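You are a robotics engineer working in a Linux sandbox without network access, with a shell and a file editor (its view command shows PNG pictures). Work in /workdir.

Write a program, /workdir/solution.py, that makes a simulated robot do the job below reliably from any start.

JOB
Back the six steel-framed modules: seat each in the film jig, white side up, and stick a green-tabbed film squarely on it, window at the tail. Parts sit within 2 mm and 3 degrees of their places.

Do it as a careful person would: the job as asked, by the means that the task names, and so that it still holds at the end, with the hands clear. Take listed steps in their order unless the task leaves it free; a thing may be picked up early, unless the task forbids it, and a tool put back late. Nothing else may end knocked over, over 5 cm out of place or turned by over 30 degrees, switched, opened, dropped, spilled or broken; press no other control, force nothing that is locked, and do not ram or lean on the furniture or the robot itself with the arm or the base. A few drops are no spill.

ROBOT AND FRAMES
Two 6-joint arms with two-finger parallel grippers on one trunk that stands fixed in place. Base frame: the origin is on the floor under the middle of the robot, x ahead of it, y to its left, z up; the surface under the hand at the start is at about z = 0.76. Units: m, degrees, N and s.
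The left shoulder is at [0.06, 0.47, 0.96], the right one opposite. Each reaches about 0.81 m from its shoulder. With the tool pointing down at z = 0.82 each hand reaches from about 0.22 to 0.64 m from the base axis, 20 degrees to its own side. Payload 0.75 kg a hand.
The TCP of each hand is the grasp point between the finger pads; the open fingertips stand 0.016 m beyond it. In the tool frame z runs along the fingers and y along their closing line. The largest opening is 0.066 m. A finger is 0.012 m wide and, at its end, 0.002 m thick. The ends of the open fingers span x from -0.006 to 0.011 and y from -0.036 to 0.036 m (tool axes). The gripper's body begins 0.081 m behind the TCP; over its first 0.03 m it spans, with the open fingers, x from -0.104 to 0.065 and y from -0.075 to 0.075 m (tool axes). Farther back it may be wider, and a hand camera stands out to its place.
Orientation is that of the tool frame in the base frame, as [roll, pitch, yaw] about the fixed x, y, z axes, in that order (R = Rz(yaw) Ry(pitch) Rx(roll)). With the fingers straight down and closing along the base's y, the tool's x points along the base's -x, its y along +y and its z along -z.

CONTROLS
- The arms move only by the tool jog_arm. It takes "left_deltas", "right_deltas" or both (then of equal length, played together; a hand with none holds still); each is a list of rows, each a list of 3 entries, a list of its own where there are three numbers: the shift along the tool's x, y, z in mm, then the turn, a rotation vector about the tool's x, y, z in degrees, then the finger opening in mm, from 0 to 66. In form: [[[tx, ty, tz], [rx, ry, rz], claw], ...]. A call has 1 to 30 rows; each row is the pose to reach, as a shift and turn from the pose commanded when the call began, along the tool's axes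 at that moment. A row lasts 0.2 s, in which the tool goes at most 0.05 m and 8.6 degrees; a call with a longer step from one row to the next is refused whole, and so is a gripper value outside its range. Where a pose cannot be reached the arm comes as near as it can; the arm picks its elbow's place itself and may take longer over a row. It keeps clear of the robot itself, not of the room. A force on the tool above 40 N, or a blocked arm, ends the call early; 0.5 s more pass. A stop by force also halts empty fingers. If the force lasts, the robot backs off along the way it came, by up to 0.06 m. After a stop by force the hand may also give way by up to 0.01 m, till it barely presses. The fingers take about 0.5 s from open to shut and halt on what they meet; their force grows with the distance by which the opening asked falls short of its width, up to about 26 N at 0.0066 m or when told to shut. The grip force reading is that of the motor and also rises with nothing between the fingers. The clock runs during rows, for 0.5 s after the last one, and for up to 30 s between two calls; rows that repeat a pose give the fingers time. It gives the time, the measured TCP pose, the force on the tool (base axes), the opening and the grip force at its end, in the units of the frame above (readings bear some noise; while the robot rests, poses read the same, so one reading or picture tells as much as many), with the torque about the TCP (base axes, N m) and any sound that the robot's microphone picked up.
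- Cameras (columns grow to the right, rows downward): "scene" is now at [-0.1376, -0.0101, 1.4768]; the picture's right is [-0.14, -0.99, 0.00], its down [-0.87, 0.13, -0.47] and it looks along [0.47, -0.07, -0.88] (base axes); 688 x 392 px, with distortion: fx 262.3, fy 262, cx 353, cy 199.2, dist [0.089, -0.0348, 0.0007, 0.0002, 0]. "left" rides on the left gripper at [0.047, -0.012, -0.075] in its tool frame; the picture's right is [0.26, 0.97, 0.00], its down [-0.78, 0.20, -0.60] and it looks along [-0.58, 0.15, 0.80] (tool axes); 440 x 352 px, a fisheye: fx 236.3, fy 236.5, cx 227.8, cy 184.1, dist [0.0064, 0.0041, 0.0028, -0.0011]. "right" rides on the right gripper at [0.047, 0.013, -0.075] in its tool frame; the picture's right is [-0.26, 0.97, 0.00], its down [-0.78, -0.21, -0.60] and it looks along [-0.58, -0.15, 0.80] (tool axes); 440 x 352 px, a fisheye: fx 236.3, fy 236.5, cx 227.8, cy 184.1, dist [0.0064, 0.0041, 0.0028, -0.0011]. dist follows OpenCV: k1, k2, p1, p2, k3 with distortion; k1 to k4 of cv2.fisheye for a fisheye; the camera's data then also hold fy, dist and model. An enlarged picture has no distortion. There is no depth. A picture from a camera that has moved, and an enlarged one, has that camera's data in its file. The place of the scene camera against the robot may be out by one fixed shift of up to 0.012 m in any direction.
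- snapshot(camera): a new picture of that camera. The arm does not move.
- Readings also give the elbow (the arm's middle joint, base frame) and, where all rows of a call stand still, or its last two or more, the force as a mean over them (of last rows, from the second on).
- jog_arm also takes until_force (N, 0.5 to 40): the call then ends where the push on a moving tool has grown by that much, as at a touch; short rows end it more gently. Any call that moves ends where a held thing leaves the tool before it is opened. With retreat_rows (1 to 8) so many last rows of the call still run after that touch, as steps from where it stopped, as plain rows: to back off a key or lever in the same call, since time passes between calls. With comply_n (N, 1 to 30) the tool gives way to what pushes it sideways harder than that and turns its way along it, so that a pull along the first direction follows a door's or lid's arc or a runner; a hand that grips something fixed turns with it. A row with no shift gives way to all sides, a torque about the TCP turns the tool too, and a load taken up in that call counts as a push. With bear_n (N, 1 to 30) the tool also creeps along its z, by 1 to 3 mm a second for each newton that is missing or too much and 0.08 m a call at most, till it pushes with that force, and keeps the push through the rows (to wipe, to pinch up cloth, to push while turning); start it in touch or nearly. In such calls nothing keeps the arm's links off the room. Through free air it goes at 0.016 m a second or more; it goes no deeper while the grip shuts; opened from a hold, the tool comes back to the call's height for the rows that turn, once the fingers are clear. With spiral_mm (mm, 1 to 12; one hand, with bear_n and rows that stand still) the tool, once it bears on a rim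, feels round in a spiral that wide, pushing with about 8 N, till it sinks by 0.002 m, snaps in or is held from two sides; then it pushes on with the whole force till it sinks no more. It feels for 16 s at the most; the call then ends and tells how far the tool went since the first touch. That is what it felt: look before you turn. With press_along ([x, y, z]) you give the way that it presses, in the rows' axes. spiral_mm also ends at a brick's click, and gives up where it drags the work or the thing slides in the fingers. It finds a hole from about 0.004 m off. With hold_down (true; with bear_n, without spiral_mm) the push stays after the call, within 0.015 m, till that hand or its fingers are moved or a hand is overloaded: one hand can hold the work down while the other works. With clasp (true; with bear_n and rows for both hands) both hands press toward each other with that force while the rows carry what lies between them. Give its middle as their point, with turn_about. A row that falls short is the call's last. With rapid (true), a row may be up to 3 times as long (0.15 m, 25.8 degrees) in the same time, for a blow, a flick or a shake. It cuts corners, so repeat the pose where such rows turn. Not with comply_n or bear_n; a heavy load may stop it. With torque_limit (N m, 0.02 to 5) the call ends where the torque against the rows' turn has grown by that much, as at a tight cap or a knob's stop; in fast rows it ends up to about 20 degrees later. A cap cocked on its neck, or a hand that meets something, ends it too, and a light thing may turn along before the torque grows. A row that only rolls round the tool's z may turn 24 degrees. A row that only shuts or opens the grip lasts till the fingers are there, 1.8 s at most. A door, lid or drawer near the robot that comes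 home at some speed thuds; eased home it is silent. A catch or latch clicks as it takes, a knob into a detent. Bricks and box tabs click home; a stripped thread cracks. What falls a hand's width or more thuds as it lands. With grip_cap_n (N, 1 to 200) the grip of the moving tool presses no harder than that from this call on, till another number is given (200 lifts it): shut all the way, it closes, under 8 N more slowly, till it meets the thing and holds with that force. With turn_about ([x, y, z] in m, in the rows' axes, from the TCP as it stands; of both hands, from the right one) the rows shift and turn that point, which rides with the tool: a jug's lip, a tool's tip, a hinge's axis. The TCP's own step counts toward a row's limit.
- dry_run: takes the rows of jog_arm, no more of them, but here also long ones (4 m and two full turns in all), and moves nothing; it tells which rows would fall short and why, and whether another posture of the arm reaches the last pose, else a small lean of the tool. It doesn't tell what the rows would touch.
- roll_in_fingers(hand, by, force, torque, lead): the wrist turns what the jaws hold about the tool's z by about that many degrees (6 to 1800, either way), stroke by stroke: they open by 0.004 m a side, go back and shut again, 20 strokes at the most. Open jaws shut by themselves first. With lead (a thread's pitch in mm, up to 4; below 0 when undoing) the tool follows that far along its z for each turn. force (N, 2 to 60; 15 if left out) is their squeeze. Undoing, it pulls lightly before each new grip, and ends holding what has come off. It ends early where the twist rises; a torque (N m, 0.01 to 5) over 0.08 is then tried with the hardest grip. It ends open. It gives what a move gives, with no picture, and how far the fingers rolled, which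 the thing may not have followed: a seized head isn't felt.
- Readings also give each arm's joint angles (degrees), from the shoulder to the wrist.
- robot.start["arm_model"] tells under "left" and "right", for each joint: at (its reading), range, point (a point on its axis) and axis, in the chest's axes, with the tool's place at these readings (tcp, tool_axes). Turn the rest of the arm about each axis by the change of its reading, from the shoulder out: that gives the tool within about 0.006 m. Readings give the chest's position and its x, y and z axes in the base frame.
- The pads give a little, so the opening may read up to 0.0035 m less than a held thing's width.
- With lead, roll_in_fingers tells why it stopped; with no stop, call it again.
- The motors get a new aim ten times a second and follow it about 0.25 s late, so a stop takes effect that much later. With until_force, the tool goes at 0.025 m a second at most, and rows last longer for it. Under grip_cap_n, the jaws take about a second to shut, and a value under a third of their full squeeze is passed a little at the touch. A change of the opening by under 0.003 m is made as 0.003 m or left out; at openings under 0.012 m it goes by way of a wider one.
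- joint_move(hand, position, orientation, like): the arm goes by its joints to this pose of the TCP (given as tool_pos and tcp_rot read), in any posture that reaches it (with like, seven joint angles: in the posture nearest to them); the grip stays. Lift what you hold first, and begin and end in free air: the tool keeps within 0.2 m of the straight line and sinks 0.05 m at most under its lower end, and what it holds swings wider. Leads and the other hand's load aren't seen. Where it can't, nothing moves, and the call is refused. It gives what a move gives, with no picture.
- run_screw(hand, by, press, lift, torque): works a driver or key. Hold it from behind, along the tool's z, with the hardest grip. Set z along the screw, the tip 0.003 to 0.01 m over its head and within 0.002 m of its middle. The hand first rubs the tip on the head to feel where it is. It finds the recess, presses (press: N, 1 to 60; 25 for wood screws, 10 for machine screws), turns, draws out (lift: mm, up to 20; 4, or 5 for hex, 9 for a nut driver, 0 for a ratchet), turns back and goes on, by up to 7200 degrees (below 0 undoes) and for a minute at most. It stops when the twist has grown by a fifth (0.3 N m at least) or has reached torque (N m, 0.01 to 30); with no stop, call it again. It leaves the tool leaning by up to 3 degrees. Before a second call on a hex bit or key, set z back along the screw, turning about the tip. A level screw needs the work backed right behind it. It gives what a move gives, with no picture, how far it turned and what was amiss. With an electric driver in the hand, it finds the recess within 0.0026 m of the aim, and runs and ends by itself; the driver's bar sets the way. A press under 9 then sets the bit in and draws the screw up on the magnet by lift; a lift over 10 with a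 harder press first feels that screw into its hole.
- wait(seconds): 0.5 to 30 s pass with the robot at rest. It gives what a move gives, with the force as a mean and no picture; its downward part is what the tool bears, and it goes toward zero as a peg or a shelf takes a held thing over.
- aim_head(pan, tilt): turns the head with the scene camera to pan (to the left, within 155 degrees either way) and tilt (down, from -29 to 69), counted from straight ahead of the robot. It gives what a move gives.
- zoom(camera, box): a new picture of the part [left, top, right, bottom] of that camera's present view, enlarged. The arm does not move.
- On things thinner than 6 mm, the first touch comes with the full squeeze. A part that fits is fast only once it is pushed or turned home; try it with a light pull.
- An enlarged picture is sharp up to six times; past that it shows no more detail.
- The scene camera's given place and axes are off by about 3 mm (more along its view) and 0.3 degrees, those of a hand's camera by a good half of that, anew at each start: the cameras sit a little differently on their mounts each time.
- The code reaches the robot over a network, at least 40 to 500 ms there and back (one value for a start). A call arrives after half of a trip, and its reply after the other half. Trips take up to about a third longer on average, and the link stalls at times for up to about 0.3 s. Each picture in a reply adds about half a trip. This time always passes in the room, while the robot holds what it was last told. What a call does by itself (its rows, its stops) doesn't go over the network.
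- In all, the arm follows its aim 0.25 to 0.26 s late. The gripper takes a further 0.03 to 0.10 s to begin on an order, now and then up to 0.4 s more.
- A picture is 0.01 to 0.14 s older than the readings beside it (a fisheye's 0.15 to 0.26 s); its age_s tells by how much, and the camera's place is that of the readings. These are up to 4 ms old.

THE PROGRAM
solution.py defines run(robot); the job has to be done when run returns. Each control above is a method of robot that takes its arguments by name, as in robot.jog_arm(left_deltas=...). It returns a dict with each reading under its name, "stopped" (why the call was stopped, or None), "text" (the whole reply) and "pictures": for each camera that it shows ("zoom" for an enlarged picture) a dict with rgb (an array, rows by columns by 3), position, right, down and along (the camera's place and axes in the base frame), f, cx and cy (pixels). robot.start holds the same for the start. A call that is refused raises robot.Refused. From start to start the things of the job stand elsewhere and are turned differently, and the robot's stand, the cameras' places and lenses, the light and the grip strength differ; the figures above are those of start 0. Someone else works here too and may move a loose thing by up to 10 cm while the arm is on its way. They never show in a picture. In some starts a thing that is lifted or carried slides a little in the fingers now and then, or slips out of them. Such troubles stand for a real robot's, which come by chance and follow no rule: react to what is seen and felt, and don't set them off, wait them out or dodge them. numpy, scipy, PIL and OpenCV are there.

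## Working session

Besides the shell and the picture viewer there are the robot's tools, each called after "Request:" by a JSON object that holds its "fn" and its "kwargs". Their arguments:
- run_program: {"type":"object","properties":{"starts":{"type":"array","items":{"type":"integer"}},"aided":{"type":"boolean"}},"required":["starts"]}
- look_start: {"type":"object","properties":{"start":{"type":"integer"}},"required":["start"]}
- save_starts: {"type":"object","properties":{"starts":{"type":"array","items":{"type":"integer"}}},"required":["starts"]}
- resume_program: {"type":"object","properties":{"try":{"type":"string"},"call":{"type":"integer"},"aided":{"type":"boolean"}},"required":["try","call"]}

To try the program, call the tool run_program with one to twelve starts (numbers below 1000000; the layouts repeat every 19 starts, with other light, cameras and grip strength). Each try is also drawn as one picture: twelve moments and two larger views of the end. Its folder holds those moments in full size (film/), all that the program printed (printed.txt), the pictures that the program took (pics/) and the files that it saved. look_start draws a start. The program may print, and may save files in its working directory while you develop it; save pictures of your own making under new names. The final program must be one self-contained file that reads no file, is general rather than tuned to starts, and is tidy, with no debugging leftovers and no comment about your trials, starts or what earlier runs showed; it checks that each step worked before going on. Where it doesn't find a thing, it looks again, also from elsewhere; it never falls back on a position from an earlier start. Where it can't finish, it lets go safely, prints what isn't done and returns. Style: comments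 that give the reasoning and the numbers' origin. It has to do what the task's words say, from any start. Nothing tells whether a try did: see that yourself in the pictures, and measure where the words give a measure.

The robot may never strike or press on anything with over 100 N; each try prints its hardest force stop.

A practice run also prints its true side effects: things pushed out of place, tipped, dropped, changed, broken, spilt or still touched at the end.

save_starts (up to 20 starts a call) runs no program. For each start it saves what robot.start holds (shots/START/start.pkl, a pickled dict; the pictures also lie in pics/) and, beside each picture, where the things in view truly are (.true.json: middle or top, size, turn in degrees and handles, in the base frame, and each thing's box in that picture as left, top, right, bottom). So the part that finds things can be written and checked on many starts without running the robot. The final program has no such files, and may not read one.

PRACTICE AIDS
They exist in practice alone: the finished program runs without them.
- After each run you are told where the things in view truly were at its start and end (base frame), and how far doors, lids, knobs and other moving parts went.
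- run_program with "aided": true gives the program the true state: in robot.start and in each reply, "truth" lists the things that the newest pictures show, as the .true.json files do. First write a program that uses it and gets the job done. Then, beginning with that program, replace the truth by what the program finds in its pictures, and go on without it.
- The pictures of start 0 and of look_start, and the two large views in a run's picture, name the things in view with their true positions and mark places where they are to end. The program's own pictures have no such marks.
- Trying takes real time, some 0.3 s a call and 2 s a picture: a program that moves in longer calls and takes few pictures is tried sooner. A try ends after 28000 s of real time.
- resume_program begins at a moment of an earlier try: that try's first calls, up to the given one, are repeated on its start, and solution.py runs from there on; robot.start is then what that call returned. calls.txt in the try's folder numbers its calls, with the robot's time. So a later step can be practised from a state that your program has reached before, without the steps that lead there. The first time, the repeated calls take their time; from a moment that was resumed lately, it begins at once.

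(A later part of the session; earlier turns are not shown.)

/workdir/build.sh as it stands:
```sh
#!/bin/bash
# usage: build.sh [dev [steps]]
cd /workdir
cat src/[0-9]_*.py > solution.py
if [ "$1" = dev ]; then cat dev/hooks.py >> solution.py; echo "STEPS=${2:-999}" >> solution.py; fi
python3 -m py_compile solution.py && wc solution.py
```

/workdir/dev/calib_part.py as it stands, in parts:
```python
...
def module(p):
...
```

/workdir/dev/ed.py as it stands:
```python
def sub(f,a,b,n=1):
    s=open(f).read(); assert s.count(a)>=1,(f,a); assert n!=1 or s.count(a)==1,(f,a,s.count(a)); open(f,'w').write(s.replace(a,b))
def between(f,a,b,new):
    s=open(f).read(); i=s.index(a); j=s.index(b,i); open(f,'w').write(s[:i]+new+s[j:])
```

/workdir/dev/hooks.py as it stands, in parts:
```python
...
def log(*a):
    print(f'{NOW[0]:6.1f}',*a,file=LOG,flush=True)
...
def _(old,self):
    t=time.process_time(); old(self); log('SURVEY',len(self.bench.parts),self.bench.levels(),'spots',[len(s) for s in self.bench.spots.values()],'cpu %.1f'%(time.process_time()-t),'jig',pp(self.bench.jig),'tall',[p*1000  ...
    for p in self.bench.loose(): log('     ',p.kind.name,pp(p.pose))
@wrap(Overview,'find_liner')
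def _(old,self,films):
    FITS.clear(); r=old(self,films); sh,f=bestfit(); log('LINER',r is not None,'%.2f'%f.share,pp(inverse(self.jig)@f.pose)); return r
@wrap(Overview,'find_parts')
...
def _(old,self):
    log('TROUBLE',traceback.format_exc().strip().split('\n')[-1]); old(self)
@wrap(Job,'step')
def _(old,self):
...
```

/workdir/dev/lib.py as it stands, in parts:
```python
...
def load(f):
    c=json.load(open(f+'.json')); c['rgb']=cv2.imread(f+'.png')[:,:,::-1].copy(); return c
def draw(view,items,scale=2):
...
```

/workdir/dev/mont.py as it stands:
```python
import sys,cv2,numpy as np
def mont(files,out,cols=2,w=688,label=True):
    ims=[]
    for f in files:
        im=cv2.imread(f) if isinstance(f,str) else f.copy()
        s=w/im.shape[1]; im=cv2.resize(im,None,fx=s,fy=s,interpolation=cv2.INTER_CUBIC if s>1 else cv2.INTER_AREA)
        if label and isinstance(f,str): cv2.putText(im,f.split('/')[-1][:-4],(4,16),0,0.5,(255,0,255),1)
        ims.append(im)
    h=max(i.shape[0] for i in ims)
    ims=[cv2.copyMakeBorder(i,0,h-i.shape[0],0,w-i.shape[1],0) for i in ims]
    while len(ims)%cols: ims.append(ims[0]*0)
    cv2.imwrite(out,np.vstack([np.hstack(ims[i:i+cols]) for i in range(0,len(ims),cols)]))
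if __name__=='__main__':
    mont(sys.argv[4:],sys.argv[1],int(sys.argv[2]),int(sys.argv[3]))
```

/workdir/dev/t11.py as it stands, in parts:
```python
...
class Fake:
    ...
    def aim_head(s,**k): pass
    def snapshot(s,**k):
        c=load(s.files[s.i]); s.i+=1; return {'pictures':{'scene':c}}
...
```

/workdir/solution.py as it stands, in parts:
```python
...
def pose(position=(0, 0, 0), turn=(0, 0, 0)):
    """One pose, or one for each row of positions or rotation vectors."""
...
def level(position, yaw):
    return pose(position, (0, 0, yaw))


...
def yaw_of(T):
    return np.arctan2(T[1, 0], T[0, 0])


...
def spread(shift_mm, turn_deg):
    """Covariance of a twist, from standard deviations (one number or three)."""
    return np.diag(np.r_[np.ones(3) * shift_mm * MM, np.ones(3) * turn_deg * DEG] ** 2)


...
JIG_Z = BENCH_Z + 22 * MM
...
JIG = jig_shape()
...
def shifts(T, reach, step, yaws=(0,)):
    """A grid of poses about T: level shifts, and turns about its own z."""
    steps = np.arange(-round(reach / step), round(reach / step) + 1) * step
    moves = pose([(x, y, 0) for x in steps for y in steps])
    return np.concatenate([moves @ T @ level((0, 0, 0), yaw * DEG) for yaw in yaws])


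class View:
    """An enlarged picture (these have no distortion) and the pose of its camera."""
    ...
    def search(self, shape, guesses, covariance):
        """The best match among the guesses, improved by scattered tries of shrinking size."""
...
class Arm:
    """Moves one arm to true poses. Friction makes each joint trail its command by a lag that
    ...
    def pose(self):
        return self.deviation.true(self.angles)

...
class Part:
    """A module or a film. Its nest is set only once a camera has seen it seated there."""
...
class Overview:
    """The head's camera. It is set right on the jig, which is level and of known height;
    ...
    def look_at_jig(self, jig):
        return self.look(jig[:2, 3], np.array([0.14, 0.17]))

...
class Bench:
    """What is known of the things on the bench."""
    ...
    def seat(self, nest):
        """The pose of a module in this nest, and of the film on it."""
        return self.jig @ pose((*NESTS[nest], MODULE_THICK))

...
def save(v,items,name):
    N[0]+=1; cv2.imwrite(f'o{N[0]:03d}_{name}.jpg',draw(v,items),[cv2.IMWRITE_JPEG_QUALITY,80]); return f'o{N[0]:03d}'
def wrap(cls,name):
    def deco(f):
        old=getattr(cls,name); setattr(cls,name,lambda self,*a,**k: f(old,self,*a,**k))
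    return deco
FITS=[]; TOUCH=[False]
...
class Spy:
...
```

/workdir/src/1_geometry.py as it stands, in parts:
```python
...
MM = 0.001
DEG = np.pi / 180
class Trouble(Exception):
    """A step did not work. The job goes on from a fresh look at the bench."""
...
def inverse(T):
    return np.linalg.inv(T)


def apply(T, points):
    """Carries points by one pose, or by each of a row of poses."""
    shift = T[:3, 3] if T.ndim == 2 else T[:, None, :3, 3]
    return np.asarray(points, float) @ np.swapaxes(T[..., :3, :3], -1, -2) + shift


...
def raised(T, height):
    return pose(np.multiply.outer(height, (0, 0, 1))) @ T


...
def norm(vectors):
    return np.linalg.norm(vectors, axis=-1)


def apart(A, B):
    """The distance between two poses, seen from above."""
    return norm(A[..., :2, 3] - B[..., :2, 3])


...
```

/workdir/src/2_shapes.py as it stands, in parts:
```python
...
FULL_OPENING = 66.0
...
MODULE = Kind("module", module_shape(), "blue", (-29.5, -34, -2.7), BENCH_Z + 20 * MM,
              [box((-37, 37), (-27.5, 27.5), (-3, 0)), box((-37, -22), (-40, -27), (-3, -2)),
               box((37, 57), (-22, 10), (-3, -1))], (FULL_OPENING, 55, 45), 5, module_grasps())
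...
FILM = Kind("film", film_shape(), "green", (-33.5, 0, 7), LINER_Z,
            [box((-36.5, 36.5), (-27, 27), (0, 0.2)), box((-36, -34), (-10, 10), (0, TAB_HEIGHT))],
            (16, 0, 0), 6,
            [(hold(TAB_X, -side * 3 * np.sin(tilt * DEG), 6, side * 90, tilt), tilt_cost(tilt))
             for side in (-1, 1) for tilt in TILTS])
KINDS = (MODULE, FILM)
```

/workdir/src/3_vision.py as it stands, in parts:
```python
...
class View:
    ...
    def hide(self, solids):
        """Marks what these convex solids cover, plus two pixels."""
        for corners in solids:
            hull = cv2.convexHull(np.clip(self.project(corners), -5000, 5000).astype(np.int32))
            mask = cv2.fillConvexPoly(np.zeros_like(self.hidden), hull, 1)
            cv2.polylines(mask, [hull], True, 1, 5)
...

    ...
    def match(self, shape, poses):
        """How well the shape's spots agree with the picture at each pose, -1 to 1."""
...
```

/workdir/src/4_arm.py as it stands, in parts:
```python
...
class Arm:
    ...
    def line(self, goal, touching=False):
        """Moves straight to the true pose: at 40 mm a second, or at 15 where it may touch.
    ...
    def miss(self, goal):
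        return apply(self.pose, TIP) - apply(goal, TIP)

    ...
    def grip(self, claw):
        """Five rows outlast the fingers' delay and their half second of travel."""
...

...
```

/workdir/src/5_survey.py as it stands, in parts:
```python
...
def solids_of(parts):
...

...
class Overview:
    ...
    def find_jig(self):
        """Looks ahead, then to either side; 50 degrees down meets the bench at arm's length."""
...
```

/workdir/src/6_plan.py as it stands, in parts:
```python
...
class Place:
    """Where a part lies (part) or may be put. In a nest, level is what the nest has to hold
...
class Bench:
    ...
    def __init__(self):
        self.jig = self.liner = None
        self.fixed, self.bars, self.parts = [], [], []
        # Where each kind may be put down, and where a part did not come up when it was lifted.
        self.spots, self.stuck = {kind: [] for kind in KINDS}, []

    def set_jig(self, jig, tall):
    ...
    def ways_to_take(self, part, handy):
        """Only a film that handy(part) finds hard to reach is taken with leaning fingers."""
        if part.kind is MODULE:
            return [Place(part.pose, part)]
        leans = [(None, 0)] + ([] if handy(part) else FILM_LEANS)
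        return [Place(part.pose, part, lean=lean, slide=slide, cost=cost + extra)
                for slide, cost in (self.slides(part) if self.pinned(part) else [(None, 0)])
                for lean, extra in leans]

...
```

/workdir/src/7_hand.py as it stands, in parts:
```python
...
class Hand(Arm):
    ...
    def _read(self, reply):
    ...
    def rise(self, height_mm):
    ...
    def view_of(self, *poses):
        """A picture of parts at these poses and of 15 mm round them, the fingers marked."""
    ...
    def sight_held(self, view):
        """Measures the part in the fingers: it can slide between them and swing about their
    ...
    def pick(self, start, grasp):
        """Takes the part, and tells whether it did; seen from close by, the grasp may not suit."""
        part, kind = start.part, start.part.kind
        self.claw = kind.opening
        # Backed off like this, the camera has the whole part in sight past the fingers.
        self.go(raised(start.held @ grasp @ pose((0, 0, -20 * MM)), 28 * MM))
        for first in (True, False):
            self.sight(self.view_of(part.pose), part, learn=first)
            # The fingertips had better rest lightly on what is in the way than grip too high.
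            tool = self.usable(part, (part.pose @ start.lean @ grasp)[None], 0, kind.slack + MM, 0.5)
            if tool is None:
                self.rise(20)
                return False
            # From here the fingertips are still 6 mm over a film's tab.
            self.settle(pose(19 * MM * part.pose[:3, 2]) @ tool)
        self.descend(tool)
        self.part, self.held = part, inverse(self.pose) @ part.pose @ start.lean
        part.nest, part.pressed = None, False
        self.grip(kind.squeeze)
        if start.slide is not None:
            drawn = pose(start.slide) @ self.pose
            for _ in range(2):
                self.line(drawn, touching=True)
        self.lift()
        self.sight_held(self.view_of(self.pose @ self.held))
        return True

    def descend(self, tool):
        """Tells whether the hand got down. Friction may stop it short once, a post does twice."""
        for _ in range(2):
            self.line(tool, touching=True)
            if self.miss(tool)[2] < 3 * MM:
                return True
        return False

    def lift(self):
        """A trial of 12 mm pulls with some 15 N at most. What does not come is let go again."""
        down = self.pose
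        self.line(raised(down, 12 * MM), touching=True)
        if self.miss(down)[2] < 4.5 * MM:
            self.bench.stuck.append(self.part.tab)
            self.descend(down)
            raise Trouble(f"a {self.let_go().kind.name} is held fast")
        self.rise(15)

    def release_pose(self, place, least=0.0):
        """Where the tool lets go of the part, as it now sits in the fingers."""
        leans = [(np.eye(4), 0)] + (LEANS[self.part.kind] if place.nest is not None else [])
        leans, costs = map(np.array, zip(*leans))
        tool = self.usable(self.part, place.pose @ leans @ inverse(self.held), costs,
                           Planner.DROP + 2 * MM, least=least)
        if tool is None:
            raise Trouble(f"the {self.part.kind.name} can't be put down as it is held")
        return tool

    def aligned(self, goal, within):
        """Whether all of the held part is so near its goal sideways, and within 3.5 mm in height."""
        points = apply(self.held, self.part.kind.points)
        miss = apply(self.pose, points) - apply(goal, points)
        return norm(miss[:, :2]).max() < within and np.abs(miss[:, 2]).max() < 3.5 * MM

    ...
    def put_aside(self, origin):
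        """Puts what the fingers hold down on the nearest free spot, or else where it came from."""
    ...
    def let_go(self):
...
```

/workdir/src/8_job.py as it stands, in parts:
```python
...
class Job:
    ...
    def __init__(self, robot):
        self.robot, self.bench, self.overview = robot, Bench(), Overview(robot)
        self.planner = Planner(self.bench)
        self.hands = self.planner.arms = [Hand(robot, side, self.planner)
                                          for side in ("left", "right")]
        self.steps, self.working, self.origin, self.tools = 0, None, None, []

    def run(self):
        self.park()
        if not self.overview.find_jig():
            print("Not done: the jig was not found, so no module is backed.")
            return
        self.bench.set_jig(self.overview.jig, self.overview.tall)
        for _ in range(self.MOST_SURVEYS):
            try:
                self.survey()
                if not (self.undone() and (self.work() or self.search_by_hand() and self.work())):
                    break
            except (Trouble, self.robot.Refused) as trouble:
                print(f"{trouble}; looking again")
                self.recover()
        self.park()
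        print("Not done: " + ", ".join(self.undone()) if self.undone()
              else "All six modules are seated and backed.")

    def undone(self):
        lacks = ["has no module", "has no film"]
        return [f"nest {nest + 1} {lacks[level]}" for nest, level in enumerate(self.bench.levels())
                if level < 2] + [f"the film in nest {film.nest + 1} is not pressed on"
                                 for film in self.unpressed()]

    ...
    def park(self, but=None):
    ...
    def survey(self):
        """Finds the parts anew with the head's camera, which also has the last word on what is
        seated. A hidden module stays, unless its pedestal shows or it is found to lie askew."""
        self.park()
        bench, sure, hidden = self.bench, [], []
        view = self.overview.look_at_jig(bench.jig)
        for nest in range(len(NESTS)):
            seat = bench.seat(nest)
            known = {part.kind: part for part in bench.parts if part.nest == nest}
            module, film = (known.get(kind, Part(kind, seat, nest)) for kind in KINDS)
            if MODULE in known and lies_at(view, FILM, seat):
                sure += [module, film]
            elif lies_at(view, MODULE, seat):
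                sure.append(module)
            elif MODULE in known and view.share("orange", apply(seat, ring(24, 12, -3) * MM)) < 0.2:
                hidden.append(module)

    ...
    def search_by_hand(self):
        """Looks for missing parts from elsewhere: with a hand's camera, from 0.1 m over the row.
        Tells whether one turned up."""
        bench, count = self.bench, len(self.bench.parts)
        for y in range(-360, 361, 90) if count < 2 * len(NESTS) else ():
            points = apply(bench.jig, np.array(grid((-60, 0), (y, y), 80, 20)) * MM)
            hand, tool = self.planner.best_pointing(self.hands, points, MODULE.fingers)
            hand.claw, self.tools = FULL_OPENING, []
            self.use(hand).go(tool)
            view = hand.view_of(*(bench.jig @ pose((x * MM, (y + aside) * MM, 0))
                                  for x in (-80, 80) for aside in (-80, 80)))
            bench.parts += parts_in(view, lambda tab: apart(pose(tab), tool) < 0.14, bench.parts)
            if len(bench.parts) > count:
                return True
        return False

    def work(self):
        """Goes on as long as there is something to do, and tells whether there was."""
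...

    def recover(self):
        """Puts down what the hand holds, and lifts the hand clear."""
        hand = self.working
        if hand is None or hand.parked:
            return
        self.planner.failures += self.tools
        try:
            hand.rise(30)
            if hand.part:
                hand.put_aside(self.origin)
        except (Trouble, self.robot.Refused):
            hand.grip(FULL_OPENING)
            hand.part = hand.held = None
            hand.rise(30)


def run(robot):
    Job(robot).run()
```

```bash
cd /workdir && python3 - <<'P'
import sys; sys.path.insert(0,'dev')
from ed import *
f='src/7_hand.py'
between(f,'''        self.lift()
        self.sight_held(self.view_of(self.pose @ self.held))
''','    def descend(self','''        self.lift()
        return True

''')
between(f,'    def lift(self):','    def release_pose(','''    def lift(self):
        """Lifts the part in two stages, each of which pulls with some 15 N at most. It is set down
        again if it is held fast, or if it is a film whose glue brings a module along."""
        down, part = self.pose, self.part
        under = [other.pose for other in self.bench.parts if part.kind is FILM
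                 and other.kind is MODULE and apart(other.pose, part.pose) < 60 * MM]
        for height, touching in ((12, True), (15, False)):
            goal = raised(self.pose, height * MM)
            self.line(goal, touching)
            if self.miss(goal)[2] < -7.5 * MM:
                self.bench.stuck.append(part.tab)
                self.descend(down)
                raise Trouble(f"a {self.let_go().kind.name} is held fast")
        view = self.view_of(self.pose @ self.held)
        self.sight_held(view)
        view.hide(solids_of([part]))
        for T in under:
            stayed, came = view.match(MODULE.shape, np.array([T, self.pose @ inverse(down) @ T]))
            if came > max(stayed, 0) + 0.25:
                self.bench.glued.append(apply(down @ self.held, FILM.tab)[:2])
                self.descend(down)
                self.let_go()
                raise Trouble("a film has stuck askew to a module")

''')
f='src/6_plan.py'
sub(f,'''        # Where each kind may be put down, and where a part did not come up when it was lifted.
        self.spots, self.stuck = {kind: [] for kind in KINDS}, []
''','''        # Where each kind may be put down.
        self.spots = {kind: [] for kind in KINDS}
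        # The tabs of parts that did not come up when lifted, and of films that cling to a module.
        self.stuck, self.glued = [], []
''')
sub(f,'''            return [Place(part.pose, part)]
''','''            return [Place(part.pose, part)]
        if any(norm(part.tab - tab) < 10 * MM for tab in self.glued):
            return []
''')
f='src/8_job.py'
between(f,'    def run(self):','    def undone(self','''    def run(self):
        """Each round begins with a look at the whole bench, and goes on till a step fails.
        So the last look, with both hands parked, is also the check of the finished job."""
        troubles = (Trouble, self.robot.Refused)
        for _ in range(self.MOST_SURVEYS):
            try:
                self.recover()
                self.survey()
                if not (self.undone() and (self.work() or self.search_by_hand() and self.work())):
                    break
            except troubles as trouble:
                print(f"{trouble}; looking again")
                self.troubled = self.working
        try:
            self.recover()
            self.park()
        except troubles as trouble:
            print(f"The hands are not parked: {trouble}")
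        print("Not done: " + ", ".join(self.undone()) if self.undone()
              else "All six modules are seated and backed.")

''')
sub(f,'''        self.steps, self.working, self.origin, self.tools = 0, None, None, []
''','''        self.steps, self.working, self.troubled = 0, None, None
        # Of the step under way: where its part came from, and the poses of the tool that it takes.
        self.origin, self.tools = None, []
''')
sub(f,'''        bench, sure, hidden = self.bench, [], []
''','''        bench, sure, hidden = self.bench, [], []
        if bench.jig is None:
            self.overview.find_jig()
            bench.set_jig(self.overview.jig, self.overview.tall)
''')
between(f,'    def recover(self):','def run(robot)','''    def recover(self):
        """After trouble, puts down what the hand holds and lifts the hand clear. The poses of the
        step that failed count as worse from now on, so that the next try differs."""
        hand, self.troubled = self.troubled, None
        if hand is None or hand.parked:
            return
        self.planner.failures += self.tools
        try:
            hand.rise(30)
            if hand.part:
                hand.put_aside(self.origin)
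        except (Trouble, self.robot.Refused):
            hand.grip(FULL_OPENING)
            hand.part = hand.held = None
            hand.rise(30)


''')
f='src/5_survey.py'
sub(f,'''                return True
        return False

    def find_liner''','''                return
        raise Trouble("the jig is not in sight of the head's camera")

    def find_liner''')
sub('dev/hooks.py',"""    log('TROUBLE',traceback.format_exc().strip().split('\\n')[-1]); old(self)""","""    old(self)
_print=print
def print(*a,**k):
    _print(*a,**k)
    if not k and 'looking again' in str(a[0]): log('TROUBLE x:',a[0])""")
P
sed -n 1,60p src/8_job.py; grep -n "^9[01][0-9]\.\| 91[0-9]\.[0-9] s" runs/030_start57/calls.txt | head
```

```text
# ---------------------------------------------------------------- the job

class Job:
    # The job takes 12 to 20 hops and 6 presses; the rest is for what slips or is moved.
    MOST_STEPS, MOST_SURVEYS = 70, 30

    def __init__(self, robot):
        self.robot, self.bench, self.overview = robot, Bench(), Overview(robot)
        self.planner = Planner(self.bench)
        self.hands = self.planner.arms = [Hand(robot, side, self.planner)
                                          for side in ("left", "right")]
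        self.steps, self.working, self.troubled = 0, None, None
        # Of the step under way: where its part came from, and the poses of the tool that it takes.
        self.origin, self.tools = None, []

    def run(self):
        """Each round begins with a look at the whole bench, and goes on till a step fails.
        So the last look, with both hands parked, is also the check of the finished job."""
        troubles = (Trouble, self.robot.Refused)
        for _ in range(self.MOST_SURVEYS):
            try:
                self.recover()
                self.survey()
                if not (self.undone() and (self.work() or self.search_by_hand() and self.work())):
                    break
            except troubles as trouble:
                print(f"{trouble}; looking again")
                self.troubled = self.working
        try:
            self.recover()
            self.park()
        except troubles as trouble:
            print(f"The hands are not parked: {trouble}")
        print("Not done: " + ", ".join(self.undone()) if self.undone()
              else "All six modules are seated and backed.")

    def undone(self):
        lacks = ["has no module", "has no film"]
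        return [f"nest {nest + 1} {lacks[level]}" for nest, level in enumerate(self.bench.levels())
                if level < 2] + [f"the film in nest {film.nest + 1} is not pressed on"
                                 for film in self.unpressed()]

    def unpressed(self):
        return [film for film in self.bench.seated(FILM) if not film.pressed]

    def park(self, but=None):
        for hand in self.hands:
            if hand is not but:
                hand.park()

    def use(self, hand):
        """Only one hand is over the bench at a time."""
        self.park(but=hand)
        self.working = hand
        return hand

    def survey(self):
        """Finds the parts anew with the head's camera, which also has the last word on what is
        seated. A hidden module stays, unless its pedestal shows or it is found to lie askew."""
        self.park()
662:662 911.6 s jog_arm
663:663 912.6 s joint_move
664:664 912.8 s zoom
665:665 913.6 s zoom
666:666 915.0 s zoom
667:667 915.4 s zoom
668:668 917.4 s dry_run
```

Request:
{"fn": "save_starts", "kwargs": {"starts": [57,48]}}

```text
shots/57: start.pkl, pics/000_scene.true.json, pics/000_right.true.json, pics/000_left.true.json
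shots/48: start.pkl, pics/000_scene.true.json, pics/000_right.true.json, pics/000_left.true.json
```

```bash
cd /workdir && python3 - <<'P'
import sys; sys.path.insert(0,'dev')
from ed import *
f='src/7_hand.py'
sub(f,'''        under = [other.pose''','''        tab = apply(down @ self.held, part.kind.tab)[:2]
        under = [other.pose''')
sub(f,'self.bench.stuck.append(part.tab)','self.bench.stuck.append(tab)')
sub(f,'self.bench.glued.append(apply(down @ self.held, FILM.tab)[:2])','self.bench.glued.append(tab)')
P
cat > dev/resume.py <<'P'
# appends a shim so that a resumed run sees the original start (usage: resume.py START [nests with modules under films])
import sys,pickle,base64,zlib
st=pickle.load(open(f'/workdir/shots/{sys.argv[1]}/start.pkl','rb'))
import numpy as np
for p in st['pictures'].values(): p['rgb']=np.zeros_like(p['rgb'])
blob=base64.b64encode(zlib.compress(pickle.dumps(st))).decode()
open('/workdir/solution.py','a').write(f'''
import base64,zlib
Spy.start=pickle.loads(zlib.decompress(base64.b64decode("{blob}")))
_init=Arm.__init__
def _i(self,robot,side):
    _init(self,robot,side); self._read(robot.r.start)
Arm.__init__=_i
_sj=Bench.set_jig
def _s(self,*a):
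    _sj(self,*a); self.parts=[Part(MODULE,self.seat(n),n) for n in {[int(x) for x in sys.argv[2:]]}]
Bench.set_jig=_s
_p=Part.__init__
def _pi(self,*a):
    _p(self,*a); self.pressed=True
Part.__init__=_pi
_m=View.match
def _mm(self,shape,poses):
    r=_m(self,shape,poses)
    if len(poses)==2: log('      MATCH2',r*100)
    return r
View.match=_mm
''')
P
./build.sh dev && python3 dev/resume.py 57 0 1 2 3 4 5
```

```text
  2096  12623 104776 solution.py
```

Request:
{"fn": "resume_program", "kwargs": {"try": "030_start57", "call": 663}}

```text
start 57: the program ran to its end; ended at 1027 s after 146 calls; force stops 0; side effects: none; picture: runs/039_start57/film.png
truly, at the start (base frame, m): steel-framed module middle [0.344, 0.325, 0.779], turned -1.0 degrees; green-tabbed film middle [0.361, -0.214, 0.783], turned -136.0 degrees; steel-framed module middle [0.347, 0.241, 0.779], turned 0.0 degrees; green-tabbed film middle [0.374, -0.322, 0.784], turned 0.0 degrees; steel-framed module middle [0.351, 0.158, 0.779], turned 5.0 degrees; green-tabbed film middle [0.318, -0.408, 0.784], turned -146.0 degrees; steel-framed module middle [0.45, 0.342, 0.779], turned -177.0 degrees; green-tabbed film middle [0.462, -0.259, 0.784], turned 0.0 degrees; steel-framed module middle [0.453, 0.258, 0.779], turned 179.0 degrees; green-tabbed film middle [0.519, -0.352, 0.784], turned 118.0 degrees; steel-framed module middle [0.457, 0.174, 0.779], turned -178.0 degrees; green-tabbed film middle [0.463, -0.463, 0.777], turned -65.0 degrees; module holder middle [0.4, 0.25, 0.768], turned -88.0 degrees; gel pick-up stick middle [0.582, 0.105, 0.822], turned 90.0 degrees; fresh backing film middle [0.561, 0.185, 0.761], turned 88.0 degrees; tweezer leaf middle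 [0.582, -0.028, 0.767], turned to 5.0 degrees (shut 5.0, open 0.0)
truly, at the end (base frame, m): steel-framed module middle [0.368, -0.144, 0.784], turned 0.0 degrees; green-tabbed film middle [0.357, -0.05, 0.795], turned 0.0 degrees; steel-framed module middle [0.474, -0.144, 0.784], turned 0.0 degrees; green-tabbed film middle [0.465, -0.051, 0.795], turned 1.0 degrees; steel-framed module middle [0.474, -0.056, 0.784], turned 1.0 degrees; green-tabbed film middle [0.358, 0.036, 0.796], turned 0.0 degrees; steel-framed module middle [0.368, 0.032, 0.785], turned 0.0 degrees; green-tabbed film middle [0.464, 0.037, 0.795], turned 0.0 degrees; steel-framed module middle [0.368, -0.056, 0.784], turned 0.0 degrees; green-tabbed film middle [0.519, -0.352, 0.784], turned 118.0 degrees; steel-framed module middle [0.474, 0.032, 0.784], turned 0.0 degrees; green-tabbed film middle [0.464, -0.138, 0.795], turned -1.0 degrees; spent liner middle [0.45, 0.541, 0.761], its own corners [[0.526, 0.424, 0.762], [0.542, 0.645, 0.763], [0.374, 0.657, 0.76], [0.358, 0.436, 0.765]], 100% lying open; spent liner middle [0.459, 0.529, 0.761], its own corners [[0.458, 0.389, 0.763], [0.594, 0.565, 0.762], [0.461, 0.667, 0.77], [0.325, 0.492, 0.76]], 100% lying open; spent liner middle [0.475, 0.515, 0.76], its own corners [[0.514, 0.381, 0.76], [0.593, 0.588, 0.761], [0.436, 0.649, 0.761], [0.357, 0.441, 0.76]], 100% lying open; module holder middle [0.4, 0.25, 0.768], turned -88.0 degrees
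truly, parts that move: tweezer leaf turns from 5 (shut) to 0 (open) degrees: 5 at the start, 5 to 5 on the way, 5 at the end
the jig is not in sight of the head's camera; looking again
the jig is not in sight of the head's camera; looking again
the jig is not in sight of the head's camera; looking again
the jig is not in sight of the head's camera; looking again
the jig is not in sight of the head's camera; looking again
the jig is not in sight of the head's camera; looking again
the jig is not in sight of the head's camera; looking again
the jig is not in sight of the head's camera; looking again
the jig is not in sight of the head's camera; looking again
the jig is not in sight of the head's camera; looking again
the jig is not in sight of the head's camera; looking again
the jig is not in sight of the head's camera; looking again
Not done: nest 1 has no module, nest 2 has no module, nest 3 has no module, nest 4 has no module, nest 5 has no module, nest 6 has no module
```

```bash
cd /workdir && grep -m1 SURVEY runs/030_start57/log.txt | cut -c1-130 && cat >> dev/resume.py <<'P'
open('/workdir/solution.py','a').write('''
import os
def _fj(self):
    self.robot.aim_head(pan=0, tilt=50); self.whole = self.robot.snapshot(camera="scene")["pictures"]["scene"]
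    rough=level((%s,JIG_Z),0); view=self.look_at_jig(rough)
    rough=view.search(JIG,shifts(rough,10*MM,2*MM),spread((1,1,0),(0,0,1)))
    fit=view.fit(JIG,rough,rough,spread(15,(.3,.3,3)))
    self.jig = level((*fit.pose[:2, 3], JIG_Z), yaw_of(fit.pose)); self.correction = self.jig @ inverse(fit.pose)
Overview.find_jig=_fj
''' % __import__('os').environ['JIG'])
P
./build.sh dev && JIG=0.415,-0.053 python3 dev/resume.py 57 0 1 2 3 4 5
```

```text
   3.3 SURVEY 12 (0, 0, 0, 0, 0, 0) spots [12, 48] cpu 4.2 jig [415.8 -53.1 782.    0.    0.   -0.2] tall [array([ 689.8, -472.8, 
  2096  12623 104776 solution.py
```

Request:
{"fn": "resume_program", "kwargs": {"try": "030_start57", "call": 663}}

```text
start 57: the program ran to its end; ended at 1092 s after 156 calls; force stops 0; side effects: none; picture: runs/040_start57/film.png
truly, at the start (base frame, m): steel-framed module middle [0.344, 0.325, 0.779], turned -1.0 degrees; green-tabbed film middle [0.361, -0.214, 0.783], turned -136.0 degrees; steel-framed module middle [0.347, 0.241, 0.779], turned 0.0 degrees; green-tabbed film middle [0.374, -0.322, 0.784], turned 0.0 degrees; steel-framed module middle [0.351, 0.158, 0.779], turned 5.0 degrees; green-tabbed film middle [0.318, -0.408, 0.784], turned -146.0 degrees; steel-framed module middle [0.45, 0.342, 0.779], turned -177.0 degrees; green-tabbed film middle [0.462, -0.259, 0.784], turned 0.0 degrees; steel-framed module middle [0.453, 0.258, 0.779], turned 179.0 degrees; green-tabbed film middle [0.519, -0.352, 0.784], turned 118.0 degrees; steel-framed module middle [0.457, 0.174, 0.779], turned -178.0 degrees; green-tabbed film middle [0.463, -0.463, 0.777], turned -65.0 degrees; module holder middle [0.4, 0.25, 0.768], turned -88.0 degrees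; gel pick-up stick middle [0.582, 0.105, 0.822], turned 90.0 degrees; fresh backing film middle [0.561, 0.185, 0.761], turned 88.0 degrees; tweezer leaf middle [0.582, -0.028, 0.767], turned to 5.0 degrees (shut 5.0, open 0.0)
truly, at the end (base frame, m): steel-framed module middle [0.368, -0.144, 0.784], turned 0.0 degrees; green-tabbed film middle [0.357, -0.05, 0.795], turned 0.0 degrees; steel-framed module middle [0.474, -0.144, 0.784], turned 0.0 degrees; green-tabbed film middle [0.465, -0.051, 0.795], turned 1.0 degrees; steel-framed module middle [0.474, -0.056, 0.784], turned 1.0 degrees; green-tabbed film middle [0.358, -0.138, 0.8], turned 0.0 degrees; steel-framed module middle [0.367, -0.14, 0.789], turned 0.0 degrees; green-tabbed film middle [0.464, 0.037, 0.795], turned 0.0 degrees; steel-framed module middle [0.368, -0.056, 0.784], turned 0.0 degrees; green-tabbed film middle [0.519, -0.352, 0.784], turned 118.0 degrees; steel-framed module middle [0.474, 0.032, 0.784], turned 0.0 degrees; green-tabbed film middle [0.464, -0.138, 0.795], turned -1.0 degrees; spent liner middle [0.45, 0.541, 0.761], its own corners [[0.526, 0.424, 0.762], [0.542, 0.645, 0.763], [0.374, 0.657, 0.76], [0.358, 0.436, 0.765]], 100% lying open; spent liner middle [0.459, 0.529, 0.761], its own corners [[0.458, 0.389, 0.763], [0.594, 0.565, 0.762], [0.461, 0.667, 0.77], [0.325, 0.492, 0.76]], 100% lying open; spent liner middle [0.475, 0.515, 0.76], its own corners [[0.514, 0.381, 0.76], [0.593, 0.588, 0.761], [0.436, 0.649, 0.761], [0.357, 0.441, 0.76]], 100% lying open; module holder middle [0.4, 0.25, 0.768], turned -88.0 degrees
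truly, parts that move: tweezer leaf turns from 5 (shut) to 0 (open) degrees: 5 at the start, 5 to 5 on the way, 5 at the end
the film in nest 1 does not seem to be seated; looking again
Not done: nest 1 has no module, nest 3 has no module
```

```bash
cd /workdir && grep -v "line\|travel\|jig \|grip" runs/040_start57/log.txt | cut -c1-170 | head -60
```

```text
 914.5      lies module True 0.89 m0.90 [-0.1 -0.4  0.   0.8 -0.1 -0.1]
 914.5      lies film True 0.80 m0.94 [-0.3 -0.1 -0.   0.   0.2  0.1]
 914.5      lies film False 0.83 m0.93 [ 1.8 -3.   0.1 -3.6 -0.1 -0.2]
 914.5      lies module False 0.69 m0.53 [ 0.9  0.5 -0.  -3.2 -0.3 -0. ]
 914.5      lies film True 0.83 m0.93 [ 1.1 -0.1 -0.   0.3  0.1 -0.9]
 914.5      lies film True 0.82 m0.95 [ 1.8 -0.6  0.   0.1  0.1  0.8]
 914.5      lies film True 0.79 m0.94 [ 0.2 -0.7 -0.  -0.2  0.2  0. ]
 914.5 LINER False 0.24 [ 15.5 -39.2  -8.    0.   -0.    0. ]
 914.5       module [363.2  35.9 786.   -3.5  -0.9  -0.2]
 914.5       film [363.7  32.2 787.3  -3.5   0.   -0.3]
 914.5       film [ 524.3 -356.1  774.2   -0.7   -0.3  118. ]
 931.4    calibrate left 0.80 False [ 0.7  1.5  1.7 -0.  -0.   0. ] o004
 934.2    calibrate left 0.79 True [ 0.7  1.5  1.7 -0.   0.  -0. ] o005
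 952.6    calibrate right 0.87 False [ 1.6 -2.1 -1.1 -0.  -0.   0. ] o007
 955.3    calibrate right 0.85 True [ 1.6 -2.2 -1.  -0.   0.   0. ] o008
 955.3  pick right film [363.7  32.2 787.3  -3.5   0.   -0.3] tilt 10 x -35  
 962.7     sight film 0.87 1042 m0.91 off [ 0.9  0.6  0.1 -0.5 -0.  -0.1] now [364.1  32.6 787.3  -4.    0.   -0.4] tip moved [-0.5 -0.3 -0. ] o010
 965.4     sight film 0.85 910 m0.80 off [ 0.2 -0.  -0.1  0.1 -0.2  0. ] now [364.2  32.5 787.3  -3.9  -0.2  -0.3] tip moved [0. 0. 0.] o011
 975.2     held 0.94 807 m0.59 w 0.0 25.7 slip [ 0.9 -0.   0.1 -0.1  0.2 -0.1] 
 975.2       MATCH2 [-22.1   8.7]
 975.2  put 0 1 [ 362.6 -140.9  785.     0.     0.    -0.2]
 979.5     held 0.94 1008 m0.61 w 0.0 26.0 slip [ 0.  -0.   0.1  0.2 -0.1  0. ] 
 991.7     held 0.93 784 m0.63 w 0.0 25.8 slip [ 0.  -0.2  0.   0.2 -0.3 -0.4] 
1002.0     held 0.93 787 m0.62 w 0.0 26.2 slip [ 0.   0.   0.1  0.5 -0.3  0.1] 
1005.8     held 0.97 828 m0.63 w 0.0 26.6 slip [-0.1  0.2 -0.2 -0.8  0.6  0.3] 
1005.8    ALIGN True [-0.2  0.8  0.1 -1.   0.5  0.3] h 8.6
1013.0     sight film 0.86 974 m0.85 off [-0.2  0.5  5.5  3.7 -0.2  0.2] now [ 362.4 -140.4  790.5    3.7   -0.2    0.1] tip moved [0. 0. 0.] o017
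1013.0   CHECK False [-0.2  0.5  5.5  3.7 -0.2  0.2]
1013.0 TROUBLE x: the film in nest 1 does not seem to be seated; looking again
1023.1      lies film False 0.77 m0.94 [ 3.9 -0.6  0.1  3.3 -0.7  0.3]
1023.1      lies module False 0.62 m0.44 [ 3.   3.   0.   3.1 -1.3  0.5]
1023.1      lies film True 0.80 m0.94 [-0.3 -0.1 -0.   0.   0.2  0.1]
1023.1      lies film True 0.83 m0.93 [ 1.1 -0.1 -0.   0.3  0.1 -0.9]
1023.1      lies film True 0.82 m0.95 [ 1.8 -0.6  0.   0.1  0.1  0.8]
1023.1      lies film True 0.79 m0.94 [ 0.2 -0.7 -0.  -0.2  0.2 -0. ]
1023.1 LINER True 0.96 [   7.4 -272.    -7.7    0.    -0.2    0. ]
1023.1      lies module False 0.62 m0.44 [ 3.   3.1  0.   3.1 -1.3  0.4]
1023.1      lies film True 0.80 m0.94 [-0.3 -0.1 -0.   0.   0.2  0.1]
1023.1      lies film True 0.83 m0.93 [ 1.1 -0.1 -0.   0.3  0.1 -0.9]
1023.1      lies film True 0.82 m0.95 [ 1.8 -0.6  0.   0.1  0.1  0.7]
1023.1      lies film True 0.79 m0.94 [ 0.2 -0.7 -0.  -0.2  0.2 -0. ]
1023.1       module [ 361.7 -136.5  790.9    3.5   -1.6    0.1]
1023.1       film [ 365.2 -140.9  787.3    3.2   -0.5   -0. ]
1023.1       film [ 524.2 -356.   774.3   -0.9   -0.2  117.9]
1023.1       module [ 361.7 -136.5  790.9    3.5   -1.6    0.1]
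1023.1       film [ 365.2 -140.9  787.3    3.2   -0.5   -0. ]
1023.1       film [ 524.2 -356.   774.3   -0.9   -0.2  117.9]
1023.1 HANDSEARCH
1085.7 HANDSEARCH False [('module', array([ 361.7, -136.5,  790.9,    3.5,   -1.6,    0.1])), ('film', array([ 365.2, -140.9,  787.3,    3.2,   -0.5,   -0. ])), ('film', 
1091.8 END cpu 16
```

```bash
cd /workdir && python3 - <<'P'
import sys; sys.path.insert(0,'dev')
from ed import *
f='src/7_hand.py'
between(f,'''        for T in under:
            stayed''','''                self.bench.glued''','''        for T in under:
            along = self.pose @ inverse(down) @ T
            fit = view.fit(MODULE.shape, along, along, spread(1, 1), 5)
            if fit.share > 0.45 and fit.length > 60:
''')
P
cat >> dev/resume.py <<'P'
open('/workdir/solution.py','a').write('''
@wrap(Hand,'lift')
def _(old,self):
    try: old(self)
    finally:
        sh,f=FITS[-1]; log('      LIFT',sh is MODULE.shape,'%.2f %d'%(f.share,f.length),save(LV[0],[(sh,f.pose)],'lift'))
LV=[0]
@wrap(Hand,'view_of')
def _(old,self,*a):
    LV[0]=old(self,*a); return LV[0]
''')
P
./build.sh dev && JIG=0.415,-0.053 python3 dev/resume.py 57 0 1 2 3 4 5
```

```text
  2097  12629 104808 solution.py
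```

Request:
{"fn": "resume_program", "kwargs": {"try": "030_start57", "call": 663}}

```text
start 57: the program ran to its end; ended at 1178 s after 198 calls; force stops 0; side effects: none; picture: runs/041_start57/film.png
truly, at the start (base frame, m): steel-framed module middle [0.344, 0.325, 0.779], turned -1.0 degrees; green-tabbed film middle [0.361, -0.214, 0.783], turned -136.0 degrees; steel-framed module middle [0.347, 0.241, 0.779], turned 0.0 degrees; green-tabbed film middle [0.374, -0.322, 0.784], turned 0.0 degrees; steel-framed module middle [0.351, 0.158, 0.779], turned 5.0 degrees; green-tabbed film middle [0.318, -0.408, 0.784], turned -146.0 degrees; steel-framed module middle [0.45, 0.342, 0.779], turned -177.0 degrees; green-tabbed film middle [0.462, -0.259, 0.784], turned 0.0 degrees; steel-framed module middle [0.453, 0.258, 0.779], turned 179.0 degrees; green-tabbed film middle [0.519, -0.352, 0.784], turned 118.0 degrees; steel-framed module middle [0.457, 0.174, 0.779], turned -178.0 degrees; green-tabbed film middle [0.463, -0.463, 0.777], turned -65.0 degrees; module holder middle [0.4, 0.25, 0.768], turned -88.0 degrees; gel pick-up stick middle [0.582, 0.105, 0.822], turned 90.0 degrees; fresh backing film middle [0.561, 0.185, 0.761], turned 88.0 degrees; tweezer leaf middle [0.582, -0.028, 0.767], turned to 5.0 degrees (shut 5.0, open 0.0)
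truly, at the end (base frame, m): steel-framed module middle [0.368, -0.144, 0.784], turned 0.0 degrees; green-tabbed film middle [0.357, -0.05, 0.795], turned 0.0 degrees; steel-framed module middle [0.474, -0.144, 0.784], turned 0.0 degrees; green-tabbed film middle [0.465, -0.051, 0.795], turned 1.0 degrees; steel-framed module middle [0.474, -0.056, 0.784], turned 1.0 degrees; green-tabbed film middle [0.358, -0.138, 0.795], turned 0.0 degrees; steel-framed module middle [0.368, 0.032, 0.784], turned 0.0 degrees; green-tabbed film middle [0.464, 0.037, 0.795], turned 0.0 degrees; steel-framed module middle [0.368, -0.056, 0.784], turned 0.0 degrees; green-tabbed film middle [0.517, -0.353, 0.783], turned 118.0 degrees; steel-framed module middle [0.474, 0.032, 0.784], turned 0.0 degrees; green-tabbed film middle [0.464, -0.138, 0.795], turned -1.0 degrees; spent liner middle [0.45, 0.541, 0.761], its own corners [[0.526, 0.424, 0.762], [0.542, 0.645, 0.763], [0.374, 0.657, 0.76], [0.358, 0.436, 0.765]], 100% lying open; spent liner middle [0.459, 0.529, 0.761], its own corners [[0.458, 0.389, 0.763], [0.594, 0.565, 0.762], [0.461, 0.667, 0.77], [0.325, 0.492, 0.76]], 100% lying open; spent liner middle [0.475, 0.515, 0.76], its own corners [[0.514, 0.381, 0.76], [0.593, 0.588, 0.761], [0.436, 0.649, 0.761], [0.357, 0.441, 0.76]], 100% lying open; module holder middle [0.4, 0.25, 0.768], turned -88.0 degrees
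truly, parts that move: tweezer leaf turns from 5 (shut) to 0 (open) degrees: 5 at the start, 5 to 5 on the way, 5 at the end
a film is held fast; looking again
Not done: nest 3 has no film
```

```bash
cd /workdir && grep -v "travel\|jig \|lies" runs/041_start57/log.txt | awk '$1>960' | cut -c1-150 | head -70; ls runs/041_start57/*lift*
```

```text
 962.4     sight film 0.87 1037 m0.89 off [ 1.   1.1 -0.1 -0.6 -0.  -0.1] now [364.1  32.8 787.2  -4.1   0.1  -0.4] tip moved [-0.5 -0.5  0.1] o010
 965.1       line   [-0.9 -1.3 -1.7] turn 0.5 F [-4.5 -9.1  2.7]
 966.7       line   [-0.4  0.9 -1.7] turn 1.0 F [ 5.4 10.1 -0.6]
 966.7     sight film 0.84 877 m0.78 off [ 0.  -0.1  0.2  0.2 -0.1 -0.1] now [364.1  32.7 787.4  -3.9  -0.   -0.4] tip moved [0. 0. 0.] o011
 969.8       line T [0.4 1.  1.5] turn 0.4 F [0.5 0.3 2.8]
 972.0       grip 0 0.0 26.0 F [-4.4 -5.6  3.1]
 974.4       line T [-1.  -1.5 -3.2] turn 0.5 F [-1.  -0.4 -6. ]
 976.2       line   [ 0.2  0.1 -0.9] turn 0.5 F [ 4.1  7.7 -4.4]
 976.2     held 0.89 765 m0.60 w 0.0 25.8 slip [ 0.5  0.2  1.   0.2 -0.1  0.1] 
 976.2       LIFT True 0.30 299 o012
 976.2  put 0 1 [ 362.6 -140.9  785.     0.     0.    -0.2]
 980.5     held 0.89 945 m0.59 w 0.0 26.0 slip [ 0.   0.   0.   0.1 -0.   0. ] 
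 983.3       line   [0.4 1.3 1.3] turn 1.1 F [ 0.5 -0.5  3.6]
 986.3       line   [0.3 0.4 1.3] turn 1.1 F [ 0.8  1.  -2.4]
 986.3     held 0.85 718 m0.53 w 0.0 26.2 slip [-0.  -0.  -0.1  0.  -0.1 -0. ] 
 986.3    ALIGN True [ 0.1  0.1  0.8 -0.9  0.4 -0.2] h 9.3
 989.2       grip 16 15.9 0.1 F [-0.1  0.4 -1.8]
 991.6       line T [-0.3  0.6  1.4] turn 0.6 F [ 4.1  4.4 -4.5]
 993.8       line   [-0.6 -0.7  0.5] turn 0.3 F [-0.7  0.1 -6.1]
 993.8     sight film 0.85 955 m0.86 off [ 0.1  0.1  0.3 -0.2  0.1 -0.2] now [ 362.7 -140.9  785.3   -0.2    0.1   -0.4] tip moved [0. 0. 0.] o016
 993.8   CHECK True [ 0.1  0.1  0.3 -0.2  0.1 -0.2]
 993.8  press right 0 [ 368.3 -140.9  805.9  180.   -10.   180. ]
1003.0       line   [ 0.1 -1.  -0.8] turn 1.4 F [-4.  -3.   1.6]
1005.2       line T [1.4 0.1 1.5] turn 0.6 F [3.9 4.2 2. ]
1010.9       line   [-0.4 -1.2 -1. ] turn 0.7 F [ 2.8  3.2 -4.3]
1010.9     sight film 0.84 930 m0.81 off [-0.  -0.1  0.  -0.2  0.6  0.1] now [ 362.7 -140.9  785.4   -0.4    0.6   -0.3] tip moved [0. 0. 0.] o019
1010.9   CHECK True [ 0.1  0.   0.4 -0.4  0.6 -0.1]
1019.3  pick left module [363.5  35.9 785.7  -3.7  -0.7  -0.3] tilt 10 x 7  
1030.8     sight module 0.60 982 m0.91 off [-0.8 -0.5 -1.1  3.5 -1.4 -0.1] now [363.   35.3 785.2  -0.7  -2.   -0.3] tip moved [0.4 0.4 0.5] o020
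1033.5       line   [-0.1  1.2 -0.3] turn 0.3 F [-4.   7.1  2.3]
1033.5     sight module 0.64 1061 m0.91 off [-0.4  0.2  0.3  0.5  0.4 -0.1] now [362.6  35.5 785.4  -0.2  -1.6  -0.4] tip moved [0. 0. 0.] o021
1036.8       line T [-0.3 -0.3 -0.2] turn 0.4 F [-2.8  4.3  2.4]
1039.2       grip 45 54.0 23.7 F [ 2.1 -4.   5.8]
1041.3       line T [ 0.4 -0.2  0.2] turn 0.4 F [ 5.8 -9.3 -5.9]
1043.2       line   [-0.3  0.9 -2. ] turn 0.3 F [ 3.9 -6.  -4.8]
1043.2     held 0.69 988 m0.85 w 54.0 23.1 slip [-0.1 -0.1  0.3  0.2  0.4 -0. ] 
1043.2       LIFT True 0.69 988 o022
1043.2  put 2 0 [363.1  35.1 785.    0.    0.   -0.2]
1045.5     held 0.70 1281 m0.72 w 54.0 23.7 slip [ 1.2 -0.2  0.9 -0.4  1.2  0.2] 
1048.0       line   [ 0.   0.1 -0.4] turn 0.9 F [-1.8  2.1  3.3]
1049.4     held 0.79 1133 m0.87 w 54.0 23.6 slip [ 0.   0.   0.   0.1  0.  -0. ] 
1049.4    ALIGN True [ 0.5 -0.7 -0.1  0.9  0.5 -0.1] h 12.9
1052.5       line T [ 0.5 -0.2  4.4] turn 0.2 F [-2.  -0.9 15.3]
1054.3       line T [0.4 0.1 1. ] turn 0.3 F [-6.5 10.2  5.3]
1056.5       grip 66.0 65.9 0.0 F [-3.5  8.2  2.1]
1059.0       line T [-1.   0.4 -1. ] turn 0.2 F [ 2.7 -5.1 -4.9]
1061.2       line   [-0.5  0.7  1.4] turn 0.5 F [ 6.  -9.6 -3. ]
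1061.2     sight module 0.62 1023 m0.91 off [-0.7 -0.2 -0.7 -1.4 -1.3 -0. ] now [362.5  34.9 784.3  -1.4  -1.3  -0.2] tip moved [0. 0. 0.] o026
1061.2   CHECK True [-0.7 -0.2 -0.7 -1.4 -1.3 -0. ]
1074.8  pick right film [ 524.3 -356.1  774.2   -0.7   -0.3  118. ] tilt -0 x -35  
1085.2     sight film 0.70 687 m0.64 off [ 1.1 -0.5  2.3 -0.4  0.7 -0. ] now [ 524.1 -355.6  775.6   -1.     0.4  118. ] tip moved [-0.1 -0.6 -0.9] o0
1088.0       line   [-0.7 -0.7  0.7] turn 0.5 F [2.5 0.9 3.4]
1088.0     sight film 0.65 611 m0.57 off [-0.3 -0.2 -0.1  0.2  0.   0. ] now [ 524.4 -355.7  775.5   -0.8    0.5  118. ] tip moved [0. 0. 0.] o028
1091.3       line T [-2.1 -0.5 -1.1] turn 0.9 F [-8.3 -1.1  2.6]
1093.3       grip 0 0.0 25.7 F [-1.1 -0.3  4.6]
1095.5       line T [ -3.4  -0.9 -11.5] turn 1.2 F [ 10.    1.6 -17.4]
1097.3       line T [-2.6 -0.6  0.1] turn 0.5 F [ 0.2  0.3 -2.3]
1099.3       grip 16 15.9 0.1 F [ 0.7 -0.4 -1.2]
1101.7       line T [-1.  -0.  -0.6] turn 0.1 F [ 6.2  0.5 -6.5]
1103.9       line   [ 0.2 -0.  -0. ] turn 0.8 F [ 6.9  0.7 -5.1]
1103.9       LIFT False 0.65 611 o029
1103.9 TROUBLE x: a film is held fast; looking again
1106.2       line   [ 0.3  0.3 -0.3] turn 0.1 F [-1.1 -0.6 -5.4]
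1117.4 HANDSEARCH
1172.0 HANDSEARCH False []
1178.0 END cpu 15
runs/041_start57/o012_lift.jpg
runs/041_start57/o022_lift.jpg
runs/041_start57/o029_lift.jpg
```

```bash
cd /workdir && python3 - <<'P'
import sys; sys.path.insert(0,'/workdir/dev')
from lib import *
import glob
ims=[]
for run,t in (('040_start57',975.2),('041_start57',976.2)):
    ts=[float(l.split()[1]) for l in open(f'runs/{run}/calls.txt') if l.strip().endswith('zoom')]
    fs=sorted(glob.glob(f'runs/{run}/pics/*_zoom.png'),key=lambda f:int(f.split('/')[-1].split('_')[0]))
    ts=ts[len(ts)-len(fs):]
    f=fs[min(range(len(ts)),key=lambda i:abs(ts[i]-t-.3))][:-4]
    v=View(load(f))
    T=pose((0.362,0.034,0.812),(-4*DEG,0,0))
    g=np.concatenate([shifts(raised(T,h*MM),20*MM,2*MM,(-5,0,5)) for h in range(-15,16,5)])
    F=v.fit(FILM.shape,s:=v.search(FILM.shape,g,spread(2,3)),s,spread(5,5))
    M=F.pose@pose((-0.5*MM,3.5*MM,-1.3*MM),(0.5*DEG,-.9*DEG,0))
    v.hide(solids_of([Part(FILM,F.pose)]))
    m=v.fit(MODULE.shape,M,M,spread(1,1),5); print(run,F.share,m.share,m.length,v.match(MODULE.shape,m.pose[None]))
    ims.append(draw(v,[(MODULE.shape,m.pose)],2))
cv2.imwrite('v/a.png',np.hstack([cv2.resize(i,(700,700)) for i in ims]))
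P
```

```text
040_start57 0.6847356138513725 0.6760580224549453 537.9416505052418 [0.25]
041_start57 0.6320230263837386 0.12115246294102884 108.56442339690773 [0.02]
```

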